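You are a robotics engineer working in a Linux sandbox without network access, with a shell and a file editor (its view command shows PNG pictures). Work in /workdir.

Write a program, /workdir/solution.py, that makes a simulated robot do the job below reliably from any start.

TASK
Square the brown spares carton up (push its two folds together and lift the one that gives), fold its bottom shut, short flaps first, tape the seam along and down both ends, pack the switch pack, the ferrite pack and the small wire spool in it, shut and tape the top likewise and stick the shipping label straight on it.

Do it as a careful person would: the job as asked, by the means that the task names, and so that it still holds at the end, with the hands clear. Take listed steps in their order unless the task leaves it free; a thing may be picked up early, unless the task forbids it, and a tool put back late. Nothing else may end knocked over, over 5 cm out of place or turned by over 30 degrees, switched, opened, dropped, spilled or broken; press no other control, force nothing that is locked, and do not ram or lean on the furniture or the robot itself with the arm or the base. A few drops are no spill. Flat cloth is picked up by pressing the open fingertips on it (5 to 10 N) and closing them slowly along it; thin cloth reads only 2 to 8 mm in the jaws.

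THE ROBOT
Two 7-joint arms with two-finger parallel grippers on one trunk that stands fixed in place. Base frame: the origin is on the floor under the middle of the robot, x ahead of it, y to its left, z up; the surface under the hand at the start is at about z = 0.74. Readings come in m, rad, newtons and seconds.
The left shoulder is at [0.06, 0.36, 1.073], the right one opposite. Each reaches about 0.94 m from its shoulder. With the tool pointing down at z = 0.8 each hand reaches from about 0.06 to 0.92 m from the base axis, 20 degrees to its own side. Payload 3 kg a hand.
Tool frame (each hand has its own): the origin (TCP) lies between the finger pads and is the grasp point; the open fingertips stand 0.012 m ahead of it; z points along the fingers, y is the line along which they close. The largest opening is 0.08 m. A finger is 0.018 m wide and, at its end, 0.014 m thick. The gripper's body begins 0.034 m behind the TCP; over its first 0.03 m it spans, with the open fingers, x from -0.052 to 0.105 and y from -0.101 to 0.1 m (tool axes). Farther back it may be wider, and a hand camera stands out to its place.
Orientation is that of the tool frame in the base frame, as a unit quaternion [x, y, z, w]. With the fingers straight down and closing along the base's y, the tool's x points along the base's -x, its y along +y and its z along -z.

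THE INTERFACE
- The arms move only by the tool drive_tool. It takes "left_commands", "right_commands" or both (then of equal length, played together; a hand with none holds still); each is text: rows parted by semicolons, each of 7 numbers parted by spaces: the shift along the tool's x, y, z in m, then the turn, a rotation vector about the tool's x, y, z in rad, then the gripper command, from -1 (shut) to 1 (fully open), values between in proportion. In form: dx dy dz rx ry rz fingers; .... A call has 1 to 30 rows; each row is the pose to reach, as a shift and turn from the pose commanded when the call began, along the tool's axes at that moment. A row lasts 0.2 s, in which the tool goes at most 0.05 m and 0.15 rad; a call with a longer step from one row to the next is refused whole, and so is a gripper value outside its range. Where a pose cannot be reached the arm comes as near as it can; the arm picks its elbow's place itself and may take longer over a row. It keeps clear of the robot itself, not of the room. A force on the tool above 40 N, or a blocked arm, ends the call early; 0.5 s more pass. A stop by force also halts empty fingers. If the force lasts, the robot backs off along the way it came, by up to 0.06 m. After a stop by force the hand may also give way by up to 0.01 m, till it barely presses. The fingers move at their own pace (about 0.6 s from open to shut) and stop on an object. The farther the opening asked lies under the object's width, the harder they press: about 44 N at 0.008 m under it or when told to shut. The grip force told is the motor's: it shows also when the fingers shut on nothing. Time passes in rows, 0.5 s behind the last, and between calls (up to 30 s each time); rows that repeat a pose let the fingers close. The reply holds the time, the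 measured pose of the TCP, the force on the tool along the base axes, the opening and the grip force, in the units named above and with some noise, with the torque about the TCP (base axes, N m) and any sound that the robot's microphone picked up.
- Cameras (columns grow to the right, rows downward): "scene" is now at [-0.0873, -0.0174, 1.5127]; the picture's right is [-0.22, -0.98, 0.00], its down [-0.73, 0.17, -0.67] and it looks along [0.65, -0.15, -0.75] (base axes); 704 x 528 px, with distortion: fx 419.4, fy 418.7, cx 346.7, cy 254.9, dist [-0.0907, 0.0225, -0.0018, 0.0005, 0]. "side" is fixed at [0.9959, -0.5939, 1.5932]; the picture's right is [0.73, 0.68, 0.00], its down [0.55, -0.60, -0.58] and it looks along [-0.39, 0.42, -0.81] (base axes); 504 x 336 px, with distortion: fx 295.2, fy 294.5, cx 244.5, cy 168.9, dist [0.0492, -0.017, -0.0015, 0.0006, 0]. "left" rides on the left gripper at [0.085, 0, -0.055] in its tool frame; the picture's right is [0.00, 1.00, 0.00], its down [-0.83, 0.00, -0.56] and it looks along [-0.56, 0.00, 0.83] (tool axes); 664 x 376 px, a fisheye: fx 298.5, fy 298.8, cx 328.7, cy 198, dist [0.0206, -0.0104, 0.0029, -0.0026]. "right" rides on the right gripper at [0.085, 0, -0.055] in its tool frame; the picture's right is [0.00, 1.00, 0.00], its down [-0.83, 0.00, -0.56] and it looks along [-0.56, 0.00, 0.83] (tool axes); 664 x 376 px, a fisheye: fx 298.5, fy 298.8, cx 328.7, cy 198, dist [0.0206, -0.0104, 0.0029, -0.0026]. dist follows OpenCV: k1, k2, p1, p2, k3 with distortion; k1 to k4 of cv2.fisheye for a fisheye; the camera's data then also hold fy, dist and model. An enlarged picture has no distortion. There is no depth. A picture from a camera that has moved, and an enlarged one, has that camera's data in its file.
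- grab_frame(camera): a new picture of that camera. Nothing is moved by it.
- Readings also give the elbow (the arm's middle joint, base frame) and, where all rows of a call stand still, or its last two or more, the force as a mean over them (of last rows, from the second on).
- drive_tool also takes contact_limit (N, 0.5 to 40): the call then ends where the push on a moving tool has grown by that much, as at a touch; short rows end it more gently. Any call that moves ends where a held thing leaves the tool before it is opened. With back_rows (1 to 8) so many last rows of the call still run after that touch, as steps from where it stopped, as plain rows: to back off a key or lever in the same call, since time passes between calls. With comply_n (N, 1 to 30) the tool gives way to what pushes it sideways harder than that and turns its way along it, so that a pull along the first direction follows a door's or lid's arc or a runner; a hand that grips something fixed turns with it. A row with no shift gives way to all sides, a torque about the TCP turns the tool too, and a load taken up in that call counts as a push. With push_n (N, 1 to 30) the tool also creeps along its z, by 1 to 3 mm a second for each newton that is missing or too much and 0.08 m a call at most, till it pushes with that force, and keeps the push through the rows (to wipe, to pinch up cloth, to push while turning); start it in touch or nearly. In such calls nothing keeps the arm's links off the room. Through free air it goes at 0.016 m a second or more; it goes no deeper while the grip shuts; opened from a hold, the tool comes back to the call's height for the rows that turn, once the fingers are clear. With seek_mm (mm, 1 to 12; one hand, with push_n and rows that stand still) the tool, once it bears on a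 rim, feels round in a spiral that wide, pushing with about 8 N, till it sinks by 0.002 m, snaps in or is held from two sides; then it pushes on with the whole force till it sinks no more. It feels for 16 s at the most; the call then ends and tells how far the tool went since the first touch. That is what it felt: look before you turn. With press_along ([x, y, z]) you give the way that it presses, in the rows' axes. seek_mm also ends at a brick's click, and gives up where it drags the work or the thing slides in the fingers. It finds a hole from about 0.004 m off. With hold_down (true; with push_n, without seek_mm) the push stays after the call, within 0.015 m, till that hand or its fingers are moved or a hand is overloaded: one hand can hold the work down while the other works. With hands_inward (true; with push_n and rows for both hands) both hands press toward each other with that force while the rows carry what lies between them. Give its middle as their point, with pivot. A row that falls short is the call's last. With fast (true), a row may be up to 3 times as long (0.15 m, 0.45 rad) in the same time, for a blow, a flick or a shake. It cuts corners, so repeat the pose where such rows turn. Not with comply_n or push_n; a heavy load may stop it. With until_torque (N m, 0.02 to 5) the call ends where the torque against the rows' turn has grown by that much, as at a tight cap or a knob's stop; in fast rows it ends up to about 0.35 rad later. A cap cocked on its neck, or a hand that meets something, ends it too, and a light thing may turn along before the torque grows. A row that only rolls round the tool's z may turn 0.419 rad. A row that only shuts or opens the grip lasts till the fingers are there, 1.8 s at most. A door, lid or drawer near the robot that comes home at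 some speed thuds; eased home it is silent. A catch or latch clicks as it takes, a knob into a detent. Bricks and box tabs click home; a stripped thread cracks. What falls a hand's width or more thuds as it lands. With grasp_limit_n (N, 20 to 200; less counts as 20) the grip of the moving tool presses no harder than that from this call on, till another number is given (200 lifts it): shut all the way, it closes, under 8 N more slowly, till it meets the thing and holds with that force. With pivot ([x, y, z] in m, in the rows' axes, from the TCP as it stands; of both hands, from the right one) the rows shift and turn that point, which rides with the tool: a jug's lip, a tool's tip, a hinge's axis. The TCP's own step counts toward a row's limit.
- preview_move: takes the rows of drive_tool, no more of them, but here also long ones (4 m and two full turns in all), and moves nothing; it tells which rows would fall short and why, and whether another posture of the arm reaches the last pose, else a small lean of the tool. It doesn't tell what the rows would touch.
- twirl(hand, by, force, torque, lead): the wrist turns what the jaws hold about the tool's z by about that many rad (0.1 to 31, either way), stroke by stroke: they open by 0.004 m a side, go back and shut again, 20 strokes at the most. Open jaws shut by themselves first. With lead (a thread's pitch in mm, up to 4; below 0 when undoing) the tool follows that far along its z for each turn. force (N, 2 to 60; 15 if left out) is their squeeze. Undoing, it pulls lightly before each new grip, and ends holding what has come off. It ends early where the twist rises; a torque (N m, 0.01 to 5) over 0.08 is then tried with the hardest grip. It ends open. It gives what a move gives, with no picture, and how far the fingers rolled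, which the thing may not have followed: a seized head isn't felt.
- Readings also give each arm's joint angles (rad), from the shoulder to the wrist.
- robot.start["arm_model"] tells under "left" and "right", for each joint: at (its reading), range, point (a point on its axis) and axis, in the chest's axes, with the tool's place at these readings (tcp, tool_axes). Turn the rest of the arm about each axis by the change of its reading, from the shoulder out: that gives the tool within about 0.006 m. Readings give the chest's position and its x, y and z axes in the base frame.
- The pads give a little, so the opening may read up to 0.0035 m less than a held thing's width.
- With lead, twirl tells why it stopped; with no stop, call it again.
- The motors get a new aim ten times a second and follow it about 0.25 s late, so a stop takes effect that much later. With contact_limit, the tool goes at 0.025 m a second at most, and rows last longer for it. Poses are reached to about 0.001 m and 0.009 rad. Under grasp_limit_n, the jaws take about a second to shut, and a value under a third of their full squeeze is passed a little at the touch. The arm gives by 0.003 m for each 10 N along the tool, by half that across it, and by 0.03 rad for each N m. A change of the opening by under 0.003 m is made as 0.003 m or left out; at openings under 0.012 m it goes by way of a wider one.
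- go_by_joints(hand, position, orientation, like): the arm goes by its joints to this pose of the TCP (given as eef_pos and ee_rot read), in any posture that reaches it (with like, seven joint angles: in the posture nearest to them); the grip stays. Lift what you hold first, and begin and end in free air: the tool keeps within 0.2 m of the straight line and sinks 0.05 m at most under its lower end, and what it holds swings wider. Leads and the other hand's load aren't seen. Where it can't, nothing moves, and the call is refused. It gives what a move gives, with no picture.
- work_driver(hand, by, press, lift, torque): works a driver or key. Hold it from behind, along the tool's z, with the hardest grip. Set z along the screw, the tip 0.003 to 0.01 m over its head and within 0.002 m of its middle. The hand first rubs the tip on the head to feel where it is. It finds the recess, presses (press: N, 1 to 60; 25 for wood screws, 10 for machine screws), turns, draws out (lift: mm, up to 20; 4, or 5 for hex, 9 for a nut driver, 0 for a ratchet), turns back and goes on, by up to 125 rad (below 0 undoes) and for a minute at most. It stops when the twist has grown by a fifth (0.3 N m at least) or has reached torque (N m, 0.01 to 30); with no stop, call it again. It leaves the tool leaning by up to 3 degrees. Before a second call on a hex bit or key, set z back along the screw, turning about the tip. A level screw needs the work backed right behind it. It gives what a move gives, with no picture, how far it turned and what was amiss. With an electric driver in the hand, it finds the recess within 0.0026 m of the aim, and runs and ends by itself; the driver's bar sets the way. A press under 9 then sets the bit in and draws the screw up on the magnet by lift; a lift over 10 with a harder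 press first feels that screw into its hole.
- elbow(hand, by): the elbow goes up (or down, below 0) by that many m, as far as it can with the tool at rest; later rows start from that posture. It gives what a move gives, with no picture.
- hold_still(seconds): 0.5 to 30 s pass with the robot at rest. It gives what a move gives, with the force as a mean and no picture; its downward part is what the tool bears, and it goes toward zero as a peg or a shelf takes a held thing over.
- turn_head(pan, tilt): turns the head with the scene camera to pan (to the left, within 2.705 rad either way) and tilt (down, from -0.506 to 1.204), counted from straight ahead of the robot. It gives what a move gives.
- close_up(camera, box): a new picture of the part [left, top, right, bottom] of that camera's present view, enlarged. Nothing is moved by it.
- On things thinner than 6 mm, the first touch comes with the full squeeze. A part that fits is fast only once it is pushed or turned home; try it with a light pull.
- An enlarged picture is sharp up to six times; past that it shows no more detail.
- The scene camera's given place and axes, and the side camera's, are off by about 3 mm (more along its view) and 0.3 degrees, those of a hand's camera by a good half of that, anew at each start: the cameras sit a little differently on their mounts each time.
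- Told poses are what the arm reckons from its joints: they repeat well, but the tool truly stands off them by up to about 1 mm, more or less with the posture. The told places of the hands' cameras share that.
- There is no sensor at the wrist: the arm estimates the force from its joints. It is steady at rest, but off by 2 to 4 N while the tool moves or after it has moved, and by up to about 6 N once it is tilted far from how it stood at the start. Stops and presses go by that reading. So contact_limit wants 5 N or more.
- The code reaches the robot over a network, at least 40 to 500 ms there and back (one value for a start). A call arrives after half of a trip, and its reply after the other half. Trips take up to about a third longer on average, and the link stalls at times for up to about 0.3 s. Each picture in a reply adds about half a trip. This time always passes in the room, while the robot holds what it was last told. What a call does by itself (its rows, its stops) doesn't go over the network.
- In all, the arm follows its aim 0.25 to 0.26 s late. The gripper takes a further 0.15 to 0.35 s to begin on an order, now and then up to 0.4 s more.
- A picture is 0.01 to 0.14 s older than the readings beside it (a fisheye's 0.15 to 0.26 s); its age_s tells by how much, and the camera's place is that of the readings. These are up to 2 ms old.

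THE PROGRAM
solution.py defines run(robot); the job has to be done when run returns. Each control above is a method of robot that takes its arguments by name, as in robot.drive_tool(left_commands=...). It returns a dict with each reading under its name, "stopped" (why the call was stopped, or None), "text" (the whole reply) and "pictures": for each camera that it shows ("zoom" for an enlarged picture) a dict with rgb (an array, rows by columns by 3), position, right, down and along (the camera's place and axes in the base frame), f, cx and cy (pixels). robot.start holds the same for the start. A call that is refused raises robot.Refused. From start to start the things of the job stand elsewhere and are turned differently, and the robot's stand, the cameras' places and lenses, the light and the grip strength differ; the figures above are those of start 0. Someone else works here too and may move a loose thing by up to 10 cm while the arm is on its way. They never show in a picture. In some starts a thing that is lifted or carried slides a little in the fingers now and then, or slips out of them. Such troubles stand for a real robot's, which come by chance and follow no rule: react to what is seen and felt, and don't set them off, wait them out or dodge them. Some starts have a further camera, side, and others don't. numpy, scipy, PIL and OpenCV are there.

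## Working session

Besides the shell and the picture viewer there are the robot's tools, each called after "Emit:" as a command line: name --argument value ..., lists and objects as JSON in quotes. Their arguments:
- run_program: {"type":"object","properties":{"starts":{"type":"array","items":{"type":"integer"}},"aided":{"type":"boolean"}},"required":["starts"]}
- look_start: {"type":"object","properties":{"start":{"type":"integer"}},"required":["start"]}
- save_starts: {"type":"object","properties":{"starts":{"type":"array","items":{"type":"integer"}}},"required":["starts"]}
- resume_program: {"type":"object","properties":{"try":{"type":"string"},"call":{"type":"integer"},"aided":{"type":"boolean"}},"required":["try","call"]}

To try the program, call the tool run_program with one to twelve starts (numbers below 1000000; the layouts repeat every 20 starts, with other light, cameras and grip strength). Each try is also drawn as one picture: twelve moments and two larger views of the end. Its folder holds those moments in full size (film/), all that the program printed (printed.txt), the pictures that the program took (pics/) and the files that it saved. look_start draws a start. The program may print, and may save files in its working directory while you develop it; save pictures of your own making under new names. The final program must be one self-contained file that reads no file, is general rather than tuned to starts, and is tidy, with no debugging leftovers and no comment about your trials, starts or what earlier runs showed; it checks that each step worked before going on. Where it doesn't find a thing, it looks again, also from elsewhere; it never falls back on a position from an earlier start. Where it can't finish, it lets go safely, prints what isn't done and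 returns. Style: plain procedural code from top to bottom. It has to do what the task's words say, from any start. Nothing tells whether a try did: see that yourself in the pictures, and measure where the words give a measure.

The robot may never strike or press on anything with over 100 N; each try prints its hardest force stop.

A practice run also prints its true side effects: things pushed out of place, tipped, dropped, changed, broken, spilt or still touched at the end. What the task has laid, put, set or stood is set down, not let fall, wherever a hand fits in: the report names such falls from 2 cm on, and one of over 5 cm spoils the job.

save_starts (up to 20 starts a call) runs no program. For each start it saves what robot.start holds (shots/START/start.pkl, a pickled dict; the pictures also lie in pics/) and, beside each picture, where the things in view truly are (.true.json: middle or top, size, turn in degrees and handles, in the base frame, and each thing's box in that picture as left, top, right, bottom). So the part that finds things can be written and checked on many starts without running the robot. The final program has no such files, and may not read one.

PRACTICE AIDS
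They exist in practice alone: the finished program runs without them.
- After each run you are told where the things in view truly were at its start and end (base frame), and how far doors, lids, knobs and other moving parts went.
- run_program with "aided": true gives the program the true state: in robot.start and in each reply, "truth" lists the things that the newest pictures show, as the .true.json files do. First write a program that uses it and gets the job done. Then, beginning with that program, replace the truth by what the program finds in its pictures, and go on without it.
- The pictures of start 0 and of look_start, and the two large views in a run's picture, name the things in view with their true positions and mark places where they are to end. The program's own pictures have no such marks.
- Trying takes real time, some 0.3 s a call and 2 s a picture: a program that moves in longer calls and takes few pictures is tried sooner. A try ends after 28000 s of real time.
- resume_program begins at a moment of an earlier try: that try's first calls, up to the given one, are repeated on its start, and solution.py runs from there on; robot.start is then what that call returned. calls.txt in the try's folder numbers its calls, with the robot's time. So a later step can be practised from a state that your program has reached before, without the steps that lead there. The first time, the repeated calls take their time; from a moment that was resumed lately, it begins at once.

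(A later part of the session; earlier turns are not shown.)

```bash
cd /workdir; ls; cat mk.sh; cat dev/lib0.py
```

```text
dev
last.sh
mk.sh
pics
runs
shots
solution.py
start0
#!/bin/bash
# mk.sh exp.py [try call]
cd /workdir; cat dev/lib0.py dev/steps.py dev/$1 > solution.py
if [ -n "$2" ]; then echo "RESUME=('$2',$3)" >> solution.py; fi
python3 -c "import ast;ast.parse(open('solution.py').read())"
import numpy as np, cv2, time, os, pickle
from scipy.spatial.transform import Rotation as Rot, Slerp
np.set_printoptions(precision=4, suppress=True, linewidth=160)
S = {}
DOWN = np.array([[-1.,0,0],[0,1,0],[0,0,-1]])
def V(*a): return np.array(a, float)
def unit(v): v=np.asarray(v,float); return v/np.linalg.norm(v)
def rot(axis, deg): return Rot.from_rotvec(unit(axis)*np.radians(deg)).as_matrix()
X,Y,Z = np.eye(3)
def begin(robot):
    S['robot']=robot; S['r']=robot.start; S['cmd']={}; S['grip']={}
    for h in ('left','right'):
        S['cmd'][h]=pose(h)
        w=robot.start[h+'_width']
        S['grip'][h]= -1 if robot.start[h+'_grip_force']>10 else w/0.04-1
    S['n']=0
    if RESUME:
        st=pickle.load(open('/workdir/runs/%s/states.pkl'%RESUME[0],'rb'))
        S['log']={k:v for k,v in st.items() if k<=RESUME[1]}
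        S['cmd'],S['grip'],g=pickle.loads(st[RESUME[1]]); G.update(g); S['n']=RESUME[1]
G={}; RESUME=None
def keep():
    if S.get('dry'): return
    S.setdefault('log',{})[S['n']]=pickle.dumps((S['cmd'],S['grip'],G))
    pickle.dump(S['log'],open('states.pkl','wb'))
def pose(h):
    r=S['r']; return np.array(r[h+'_eef_pos']), Rot.from_quat(r[h+'_ee_rot']).as_matrix()
def force(h): return np.array(S['r'][h+'_ft_force'])
def call(name, **k):
    r=getattr(S['robot'],name)(**k)
    if 'left_eef_pos' in r: S['r']=r
    S['n']+=1; keep()
    if not S.get('dry'): open('joints.txt','a').write(repr((S['n'],name,{a:b for a,b in k.items() if a.endswith('commands') or a in('hand','like','position','orientation')},S['r']['left_joint angles'],S['r']['right_joint angles']))+'\n')
    return r
def line(a, b, step=0.04, ang=0.13, n=None):
    (p0,R0),(p1,R1)=a,b
    rv=Rot.from_matrix(R0.T@R1).as_rotvec()
    if n is None: n=max(1,int(np.ceil(max(np.linalg.norm(p1-p0)/step,np.linalg.norm(rv)/ang))))
    return [(p0+(p1-p0)*i/n, R0@Rot.from_rotvec(rv*i/n).as_matrix()) for i in range(1,n+1)]
def play(paths, grips=None, **k):
    grips=grips or {}
    n=max(len(p) for p in paths.values())
    for i in range(0,n,30):
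        args={}; start=dict(S['cmd'])
        for h,p in paths.items():
            p=p+[p[-1]]*(n-len(p))
            p0,R0=S['cmd'][h]
            g=grips.get(h,S['grip'][h]); S['grip'][h]=g
            args[h+'_commands']=';'.join(' '.join('%.5f'%v for v in [*(R0.T@(q-p0)),*Rot.from_matrix(R0.T@R).as_rotvec(),g]) for q,R in p[i:i+30])
            S['cmd'][h]=p[i:i+30][-1]
        r=call('drive_tool',**args,**k)
        extra=[l for l in r['text'].split('\n') if not l.startswith(('clock','left_','right_','chest','head','stops so far','left joints','right joints'))]
        extra=[e for e in extra if e and not e.startswith('stops so far') and 'as much as was asked' not in e]
        if extra: print('   >>',[e[:260] for e in extra])
        if ('measured one' in r['text'] or 'out of reach' in r['text']) and not r['stopped']:
            for h in paths: S['cmd'][h]=pose(h)
            keep(); return r
        if r['stopped']:
            for h in paths:
                p=[start[h]]+paths[h][i:i+30]; q=pose(h)[0]; best=None
                for a,b in zip(p,p[1:]):
                    for c in line(a,b,n=40):
                        e=np.linalg.norm(c[0]-q)+0.05*Rot.from_matrix(c[1].T@pose(h)[1]).magnitude()
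                        if best is None or e<best[0]: best=(e,c)
                S['cmd'][h]=best[1] if best and best[0]<0.004 else pose(h)
            keep()
            if 'contact_limit' not in k and not S.get('lenient'): show('STOP'); look(); raise SystemExit
            return r
    for h in paths:
        e=np.linalg.norm(S['cmd'][h][0]-pose(h)[0])
        if e>0.003+0.0004*np.linalg.norm(force(h)): print('   !! %s off by %.4f'%(h,e))
        if e>0.0025 and np.linalg.norm(force(h))<5.5: S['cmd'][h]=(pose(h)[0],S['cmd'][h][1]); keep()
    return r
def move(h,p,R=None,grip=None,step=0.04,**k):
    R=S['cmd'][h][1] if R is None else R
    return play({h:line(S['cmd'][h],(np.array(p,float),R),step)},{} if grip is None else {h:grip},**k)
def save(name,pic):
    cv2.imwrite(name+'.png',pic['rgb'][:,:,::-1])
def truth(r=None):
    r=r or S['r']
    return {t['name']:t for t in r.get('truth',[])}
def proj(pic,P):
    P=np.atleast_2d(P)-pic['position']
    c=np.stack([P@pic['right'],P@pic['down'],P@pic['along']],-1)
    fx=pic['f']; fy=pic.get('fy',fx); d=pic.get('dist')
    if pic.get('model')=='fisheye':
        r=np.hypot(c[...,0],c[...,1])+1e-12; t=np.arctan2(r,c[...,2])
        td=t*(1+d[0]*t**2+d[1]*t**4+d[2]*t**6+d[3]*t**8)
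        x,y=c[...,0]/r*td,c[...,1]/r*td
    else:
        x,y=c[...,0]/c[...,2],c[...,1]/c[...,2]
        if d is not None:
            r2=x*x+y*y; k=1+d[0]*r2+d[1]*r2**2+d[4]*r2**3
            x,y=x*k+2*d[2]*x*y+d[3]*(r2+2*x*x), y*k+d[2]*(r2+2*y*y)+2*d[3]*x*y
    return np.stack([pic['cx']+fx*x,pic['cy']+fy*y],-1)
def campose(eye,target,up=Z):
    # tool pose which puts the hand camera at eye looking at target
    a=unit(np.array(target)-eye); r=unit(np.cross(up,a)); d=np.cross(a,r)
    C=np.stack([r,d,a],1); Ct=np.array([[0,1,0],[-0.8267,0,-0.5627],[-0.5627,0,0.8267]]).T
    R=C@Ct.T
    return np.array(eye)-R@V(0.085,0,-0.055),R
def zoom(cam,P,half):
    pic=call('grab_frame',camera=cam)['pictures'][cam]
    u,v=proj(pic,P)[0]
    H,W=pic['rgb'].shape[:2]
    return call('close_up',camera=cam,box=[int(max(0,u-half)),int(max(0,v-half)),int(min(W,u+half)),int(min(H,v+half))])['pictures']['zoom']

def tool(zdir, ydir):
    z=unit(zdir); y=unit(np.array(ydir)-z*np.dot(ydir,z)); return np.stack([np.cross(y,z),y,z],1)
def both(pl,Rl,pr,Rr,gl=None,gr=None,step=0.04,**k):
    a=line(S['cmd']['left'],(np.array(pl,float),Rl),step); b=line(S['cmd']['right'],(np.array(pr,float),Rr),step)
    n=max(len(a),len(b))
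    g={}
    if gl is not None: g['left']=gl
    if gr is not None: g['right']=gr
    return play({'left':line(S['cmd']['left'],a[-1],n=n),'right':line(S['cmd']['right'],b[-1],n=n)},g,**k)
def show(tag=''):
    r=S['r']
    print('#%d'%S['n'],tag,'t=%.1f'%r['clock'],'L',r['left_eef_pos'],r['left_ft_force'],r['left_width'],'R',r['right_eef_pos'],r['right_ft_force'],r['right_width'])
def angles(r=None):
    T=truth(r)
    return ' '.join('%s=%.0f'%(''.join(w[0] for w in n[20:].replace(' flap','').split()),t['now']) for n,t in sorted(T.items()) if 'now' in t and 'carton' in n)
def look(cam='scene',tag=''):
    r=call('grab_frame',camera=cam); T=truth(r); c=T.get('brown spares carton')
    print('  look#%d'%S['n'],tag,c and (c['centre'],c['yaw'],c['tilt']),angles(r)); return r

def mix(a,b,s):
    return a[0]+(b[0]-a[0])*s, a[1]@Rot.from_rotvec(Rot.from_matrix(a[1].T@b[1]).as_rotvec()*s).as_matrix()
def rows_needed(a,b,step):
    return max(np.linalg.norm(b[0]-a[0])/step, Rot.from_matrix(a[1].T@b[1]).magnitude()/0.14*max(1,0.02/step)**0.5,1e-6)
def go(goals,grips=None,step=0.045,**k):
    # goals: hand -> pose or list of poses; eased in and out
    goals={h:[S['cmd'][h]]+[(np.array(p,float),S['cmd'][h][1] if R is None else R) for p,R in (g if isinstance(g,list) else [g])] for h,g in goals.items()}
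    m=max(len(g) for g in goals.values())
    goals={h:g+[g[-1]]*(m-len(g)) for h,g in goals.items()}
    seg=np.array([max(rows_needed(g[i],g[i+1],step) for g in goals.values()) for i in range(m-1)])
    cum=np.r_[0,np.cumsum(seg)]; tot=cum[-1]
    w=[0.5,0.5,0.2]; 
    while sum(w)<tot: w.insert(1,1.0)
    s=np.cumsum(w)/sum(w)*tot
    paths={}
    for h,g in goals.items():
        idx=np.clip(np.searchsorted(cum,s)-1,0,m-2)
        paths[h]=[mix(g[i],g[i+1],(x-cum[i])/seg[i]) for i,x in zip(idx,s)]
    return play(paths,grips,**k)
def mv(h,p,R=None,grip=None,**k): return go({h:(p,R)},None if grip is None else {h:grip},**k)
def grip(h,g,**k): return play({h:[S['cmd'][h]]*2},{h:g},**k)
def gunR(t,beta):
    b=np.radians(beta); xg=-(np.cos(b)*Z+np.sin(b)*t); yg=-(np.cos(b)*t-np.sin(b)*Z)
    return np.stack([xg,yg,np.cross(xg,yg)],1)
def joints(h): print('   q',h,S['r'][h+'_joint angles'],'torque',S['r'][h+'_wrist_torque'],'gripF',S['r'][h+'_grip_force'])
def tr(name,cam='scene'):
    t=truth(call('grab_frame',camera=cam)).get(name); print('   ',t); return t
def sc(a): return np.sin(np.radians(a)),np.cos(np.radians(a))
def lean(cam,deg,toward=None):
    # fingers down, camera on side cam; the wrist leans by deg toward a horizontal direction
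    R=tool(-Z,np.cross(-Z,unit(cam))); toward=cam if toward is None else toward
    return rot(np.cross(Z,toward),deg)@R if deg else R
def touch(P,n,R,half=0.0):
    d=R.T@(-n); s=V(0.008*np.tanh(4*d[0]),(0.012+half)*np.tanh(4*d[1]),0.012)
    return P-R@s,R
def rows(h,p):
    p0,R0=S['cmd'][h]
    return ';'.join(' '.join('%.5f'%v for v in [*(R0.T@(q-p0)),*Rot.from_matrix(R0.T@R).as_rotvec(),S['grip'][h]]) for q,R in p)
def preview(paths):
    r=call('preview_move',**{h+'_commands':rows(h,p) for h,p in paths.items()}); return r['text']
def jump(h,p,R,like=None):
    k={} if like is None else {'like':[float(v) for v in like]}
    S['cmd'][h]=(np.array(p),R)
    return call('go_by_joints',hand=h,position=[float(v) for v in p],orientation=[float(v) for v in Rot.from_matrix(R).as_quat()],**k)
def repose(h,p,R,like,z=1.15):
    q=S['cmd'][h][0]; out=1 if h=='left' else -1
    if q[2]<z-0.01: mv(h,V(q[0],q[1]+0.04*out,z))
    jump(h,V(p[0],p[1]+0.04*out,z),R,like); joints(h)
def rays(pic,uv):
    uv=np.atleast_2d(np.asarray(uv,float)); x=(uv[:,0]-pic['cx'])/pic['f']; y=(uv[:,1]-pic['cy'])/pic.get('fy',pic['f']); d=pic.get('dist')
    if pic.get('model')=='fisheye':
        td=np.hypot(x,y)+1e-12; t=td.copy()
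        for i in range(12): t=td/(1+d[0]*t**2+d[1]*t**4+d[2]*t**6+d[3]*t**8)
        c=np.stack([x/td*np.sin(t),y/td*np.sin(t),np.cos(t)],1)
    else:
        if d is not None:
            x0,y0=x,y
            for i in range(12):
                r2=x*x+y*y; k=1+d[0]*r2+d[1]*r2**2+d[4]*r2**3
                x,y=(x0-2*d[2]*x*y-d[3]*(r2+2*x*x))/k,(y0-d[2]*(r2+2*y*y)-2*d[3]*x*y)/k
        c=np.stack([x,y,np.ones_like(x)],1); c/=np.linalg.norm(c,axis=1)[:,None]
    return c@np.array([pic['right'],pic['down'],pic['along']])
def handle_tilt(pic):
    im=cv2.blur(pic['rgb'].astype(float),(3,3)); red=(im[...,0]>1.45*im[...,1])&(im[...,0]>1.45*im[...,2])&(im[...,1]<1.25*im[...,2]+8)
    Ct=np.array([[0,1,0],[-0.8267,0,-0.5627],[-0.5627,0,0.8267]]); Cw=np.array([pic['right'],pic['down'],pic['along']]); pts=[]; c=int(pic['cx'])
    for v in range(70,270,6):
        if not red[v,c] or red[v,c:].all() or red[v,:c].all(): continue
        u1=c+np.argmin(red[v,c:]); u0=c-np.argmin(red[v,c::-1])
        if u1-u0<30: continue
        a,b=rays(pic,[(u0+0.5,v),(u1-0.5,v)])@Cw.T@Ct
        a,b=a/np.hypot(a[0],a[2]),b/np.hypot(b[0],b[2]); s=0.022/(b[1]-a[1]); pts.append(V(0.085,0,-0.055)+s*(a+b)/2)
    if len(pts)<8: return None
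    pts=np.array(pts); k,z0=np.polyfit(pts[:,0],pts[:,2],1)
    return np.round([-np.degrees(np.arctan(k)),z0,np.std(pts[:,2]-k*pts[:,0]-z0),pts[:,1].mean()],4)
```

```bash
cd /workdir; cat dev/steps.py; ls dev
```

```text
H=0.0767; L=0.1117; HANDS=('left','right')
def up(p,d): return p[0]+d*Z,p[1]
def back(p,d): return p[0]-d*p[1][:,2],p[1]
def cmd(h): return S['cmd'][h]
def W(*p): return G['c']+G['B']@V(*p)
def placed(p): return W(*p[0]),G['B']@p[1]
def grips(gl,gr): return play({h:[cmd(h)]*2 for h in HANDS},{'left':gl,'right':gr})
def sync():
    for h in HANDS: S['cmd'][h]=pose(h)
def flap(out,a,r,along=0.0):
    s,c=sc(a); short=abs(out[0])>0.5
    hinge=(G['rim']-0.004*short)*Z+out*(L if short else H)+along*(Y if short else X)
    n=c*out+s*Z
    return hinge+r*(c*Z-s*out)+0.00175*n,n
def tip(P,n,R):
    d=R.T@(-n); return P-R@V(0.008*np.tanh(4*d[0]),0,0.012),R

def edge(y,z,side,l):
    R=lean(side*Y,l); return placed((V(0,y,z)-R@V(-0.0088,0,0.012),R))
def open_up():
    go({'left':edge(0.12,0.07,1,0),'right':edge(-0.272,0.07,-1,0)},{'left':-1,'right':-1})
    go({'left':edge(0.12,0.003,1,6),'right':edge(-0.27,0.008,-1,4)},step=0.015)
    def at(t):
        s,c=sc(t); d=np.interp(t,[10,40],[0,0.003])+max(0,0.034-0.068*c/max(s,0.1))
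        return edge(0.105+d,0.003,1,6),edge(-0.105-0.15*c-np.interp(t,[10,40],[0,0.002]),0.003+0.15*s,-1,4)
    go({'left':at(2)[0],'right':at(2)[1]},step=0.004); show('clamp')
    for A in (np.arange(3,31,1.5),range(33,61,3),range(63,94,3),range(88,54,-5)):
        play({'left':[at(t)[0] for t in A],'right':[at(t)[1] for t in A]}); show(A[-1]); look()
    mv('right',cmd('right')[0]+G['B']@V(0,-0.05,0),step=0.02)
    go({'left':up(cmd('left'),0.2),'right':up(cmd('right'),0.15)})

def stand_up(c,yaw):
    B=G['B']; T=truth(look()); f=T['brown spares carton back bottom flap']; th=T['brown spares carton left wall']['now']
    B=rot(Z,T['brown spares carton']['yaw']+90)
    off=0.085; P=V(*f['pivot'])+B@V(-0.057,off,0)
    RV=lean(Y,30); Rp=lambda a:B@rot(Y,a-90)@RV
    mv('right',V(0.45,-0.5,1.05))
    mv('left',P+B@V(-0.05,0.03,0.10),Rp(50),0.3)
    mv('left',P+B@V(-0.05,0.0,0.005),Rp(35)); joints('left')
    mv('left',P,step=0.02)
    mv('left',P+V(0.02,0,0.08),grip=-1,step=0.012); show(); look()
    mv('left',P+V(0.07,0.03,0.20),B@RV,step=0.03); show(); look()
    G.update(c=c,B=rot(Z,yaw),rim=0.167,th=th)
    s,k=sc(th); at=lambda z:placed(((H*k-off,H*s,z),lean(-X,30)))
    mv('left',*at(0.29),step=0.03); mv('left',*at(0.245),step=0.02); mv('left',*at(0.21),contact_limit=5); show(); look()
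    G['r']=pose('left')[0][2]-0.74-0.167; print('pinch radius',G['r']); joints('left')

def square():
    th=G['th']; r=G['r']; off=0.085
    R={1:lean(-X,30),-1:lean(X,15)}
    def fl(side,a,t):
        s,c=sc(a); st,ct=sc(t); q=r if side>0 else 0.056
        return placed(((side*(H*ct-off),side*(H*st+q*s),0.167+q*c),rot(X,-side*a)@R[side]))
    mv('right',W(0.05,-0.2,0.33),G['B']@lean(-Y,0),0.6)
    mv('right',*up(fl(-1,0,th),0.06)); mv('right',*fl(-1,0,th),step=0.02); joints('right')
    grip('right',-1); show(); look()
    def seq(Ls):
        go({'left':[fl(1,*a) for a in Ls],'right':[fl(-1,*a) for a in Ls]},step=0.012); show(Ls[-1]); look()
    seq([(a,th+a*0.4) for a in range(10,41,10)]+[(40,t) for t in range(75,138,10)]+[(40,137)])
    seq([(40,t) for t in range(130,89,-10)]+[(a,90) for a in range(50,81,10)]+[(a,90) for a in (70,60,50,44)])
    grips(-0.3,-0.3)
    go({h:[back(cmd(h),0.05),up(back(cmd(h),0.05),0.06)] for h in HANDS}); look()

def close_flaps():
    B=G['B']; rim=G['rim']
    n=unit(V(-1,1,0)); RL=lean(n,35); RR=lean(-n,8)
    r=lambda a:np.interp(a,[0,80],[0.062,0.052])
    tl=lambda a:placed(touch(*flap(-X,a,r(a)),RL)); trr=lambda a:placed(touch(*flap(X,a,r(a)),RR))
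    go({'left':up(tl(-15),0.06),'right':up(trr(-15),0.06)},{'left':-1,'right':-1})
    go({'left':tl(-15),'right':trr(-15)},step=0.02)
    A=list(range(-10,91,5))+[90]
    play({'left':[tl(a) for a in A],'right':[trr(a) for a in A]}); show('short'); look()
    go({'left':[tl(a) for a in (75,55,35)],'right':[trr(a) for a in (75,55,35)]},step=0.015); look()
    go({'left':up(tl(35),0.06),'right':up(trr(35),0.06)})

def long_flaps():
    B=G['B']; rim=G['rim']
    RL=lean(Y,45); RR=lean(-Y,35)
    tl=lambda a:placed(tip(*flap(Y,a,np.interp(a,[-50,45,90],[0.066,0.056,0.03]),-0.04),RL))
    p=tl(-55)[0]
    mv('left',p+B@V(0,0.05,0.09),B@RL,grip=1); joints('left')
    RA=lean(-Y,21,-X); hold=lambda h:placed((V(0.068,-0.042,rim-0.002+h)-RA@V(0,-0.03,0.012),RA))
    repose('right',*hold(0.11),[-0.9,0.6,1.3,2.54,-1.3,0.6,-0.15]); look()
    mv('right',*hold(0.08),0.5); mv('right',*hold(0.02),step=0.015); mv('right',*hold(-0.002),step=0.01); show('hold'); look(); joints('right')
    go({'left':[(p+B@V(0,0.04,0.01),None),(p+B@V(0,0.02,0),None)]},step=0.025); joints('left')
    play({'left':[tl(a) for a in range(-55,86,5)]}); show('left flap'); joints('left')
    mv('left',tl(85)[0]-0.007*Z,step=0.004); show(); look()
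    sync(); mv('right',*hold(0.09))
    trr=lambda a:placed(tip(*flap(-Y,a,np.interp(a,[-50,45,90],[0.066,0.056,0.04]),0.04),RR))
    p=trr(-55)[0]; go({'right':[placed(((0.04,-0.17,rim+0.12),RR)),(p+B@V(0,-0.04,0.02),B@RR),(p+B@V(0,-0.02,0),B@RR)]},{'right':0},step=0.03)
    play({'right':[trr(a) for a in range(-55,86,5)]}); mv('right',trr(85)[0]-0.007*Z,step=0.004); show('right flap'); look(); joints('right')
    take_over()
def take_over():
    update(); sync(); go({'left':[holder(-0.04,0.045,0.004),holder(-0.04,0.02,0.007),holder(-0.045,-0.009,0.007),holder(-0.045,-0.009,-0.002)]},step=0.006); show('both'); joints('left')
    sync(); go({'right':[up(cmd('right'),0.01),(cmd('right')[0]+G['B']@V(0,-0.05,0.10),None)]}); show(); update()
def holder(u,v,h): return placed(tip(V(u,v,G['rim']+0.00175+h),Z,lean(Y,45)))

PT=V(-0.042,-0.017,0); RT=tool(-Z,Y); ROLLER=V(0.1425,-0.051,-0.001)
def gunpose(P,beta):
    R=gunR(-X,beta); return placed((P+R@(G.get('PT',PT)-ROLLER),R@G.get('RT',RT)))
def in_hand(tag=''):
    m=handle_tilt(call('grab_frame',camera='right')['pictures']['right']); print('  tilt',tag,m,S['r']['right_width'])
    G['RT']=RT@rot(Y,-m[0]); G['PT']=V(G['PT'][0],G['PT'][1],0.0116+m[1]*np.cos(np.radians(m[0])))
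def gun_truth():
    call('grab_frame',camera='right'); t=truth(call('close_up',camera='right',box=[180,0,480,376])).get('red tape gun')
    print('   gun',t and (t['centre'],t['yaw'],t['tilt'])); return t
def update():
    T=truth(look()); n='brown spares carton'
    if n+' left wall' not in T or n+' right wall' not in T: T.update(truth(call('grab_frame',camera='side')))
    a,b=sorted([V(*T[n+w]['centre']) for w in (' left wall',' right wall')],key=lambda p:p[0]); o=(a+b)/2
    G.update(c=V(o[0],o[1],0.74),B=rot(Z,np.degrees(np.arctan2(b[1]-a[1],b[0]-a[0]))))
def fetch_gun(near,yaw):
    Rg=rot(Z,yaw); P=near+Rg@PT; G['gun']=(P,Rg@RT)
    mv('right',P+0.26*Z,Rg@RT,0.3); joints('right')
    mv('right',P+0.08*Z,Rg@RT); mv('right',P,step=0.02); grip('right',-1); show()
    for p in [(P+0.05*Z,None),(P+0.2*Z,None),gunpose(V(0.14,-0.1,G['rim']+0.05),0),gunpose(V(0.14,0,G['rim']+0.05),0)]:
        if mv('right',*p,step=0.03)['stopped']: return False
    show(); joints('right'); return True
def regrip(centre):
    p,R=pose('right'); G['PT']=RT@R.T@(p-V(*centre)); print('PT',G['PT'])
def gz(P=None,half=60): zoom('side',W(0.1,0,G['rim']) if P is None else P,half)
def gt(tag):
    r=call('grab_frame',camera='right'); t=truth(r).get('red tape gun'); m=handle_tilt(r['pictures']['right'])
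    p,R=pose('right'); Rg=R@G['RT'].T; rol=G['B'].T@(p+Rg@(ROLLER-G['PT'])-G['c'])
    print('#%d'%S['n'],tag,'F',force('right'),'w',S['r']['right_width'],'nominal roller',(rol-V(-L-0.00175,0,G['rim'])).round(4),'gun off',t and (V(*t['centre'])-(p-Rg@G['PT'])).round(4),t and t['tilt'],m)

def rock(P,n,R):
    s=np.sign(-R[:,0]@n)*0.0088; e=unit(R[:,0]-n*(R[:,0]@n)); return P+s*e-R@V(s,0,0.012),R
SIDE={'left':1,'right':-1}
def flip(way=1,sq=0.003):
    h0=0.108; h1=0.169-h0
    def at(h,phi,z,gap):
        n=SIDE[h]*Y; p,R=rock(n*(H+0.00175+gap),n,lean(n,55+70*phi/180)); T=rot(Y,way*phi)
        return placed((T@p+z*Z,T@R))
    go({h:up(at(h,0,h0,0.05),0.12) for h in HANDS},{h:1 for h in HANDS}); joints('left'); joints('right')
    go({h:[at(h,0,h0,0.04),at(h,0,h0,0.012)] for h in HANDS},step=0.03); show()
    go({h:at(h,0,h0,-sq) for h in HANDS},step=0.005); show('squeeze'); look()
    go({h:[at(h,0,h0+0.02,-sq)]+[at(h,a,min(0.2,h0+0.02+a*0.003),-sq) for a in range(10,61,10)] for h in HANDS},step=0.025); show(60); look()
    go({h:[at(h,a,0.2,-sq) for a in range(70,121,10)] for h in HANDS},step=0.025); show(120); look()
    go({h:[at(h,a,min(0.2,h1+0.02+(180-a)*0.003),-sq) for a in range(130,181,10)] for h in HANDS},step=0.025); show(180); look(); joints('left'); joints('right')
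    go({h:at(h,180,h1-0.001,-sq) for h in HANDS},step=0.006); show('down'); look()
    go({h:[at(h,180,h1,0.01),at(h,180,h1+0.02,0.04),at(h,180,h1+0.15,0.06)] for h in HANDS},step=0.02); G['rim']=0.091; update()
def return_gun(near,yaw):
    Rg=rot(Z,yaw); P=near+Rg@G['PT']; R=Rg@G['RT']
    go({'right':[gunpose(V(-0.1,-0.15,G['rim']+0.05),20),(P+0.2*Z,R),(P+0.02*Z,R)]},step=0.04); mv('right',P,step=0.005); show('gun down')
    grip('right',0.1); mv('right',P+0.15*Z)
caps.py
dry.py
e1.py
e10.py
e11.py
e12.py
e13.py
e14.py
e15.py
e16.py
e17.py
e18.py
e19.py
e2.py
e20.py
e21.py
e22.py
e23.py
e24.py
e25.py
e26.py
e27.py
e28.py
e29.py
e3.py
e30.py
e31.py
e32.py
e33.py
e34.py
e35.py
e4.py
e5.py
e6.py
e7.py
e8.py
e9.py
kin.py
lib0.py
sheet.py
steps.py
study1.py
t1.py
t2.py
t3.py
t4.py
t5.py
t6.py
util.py
```

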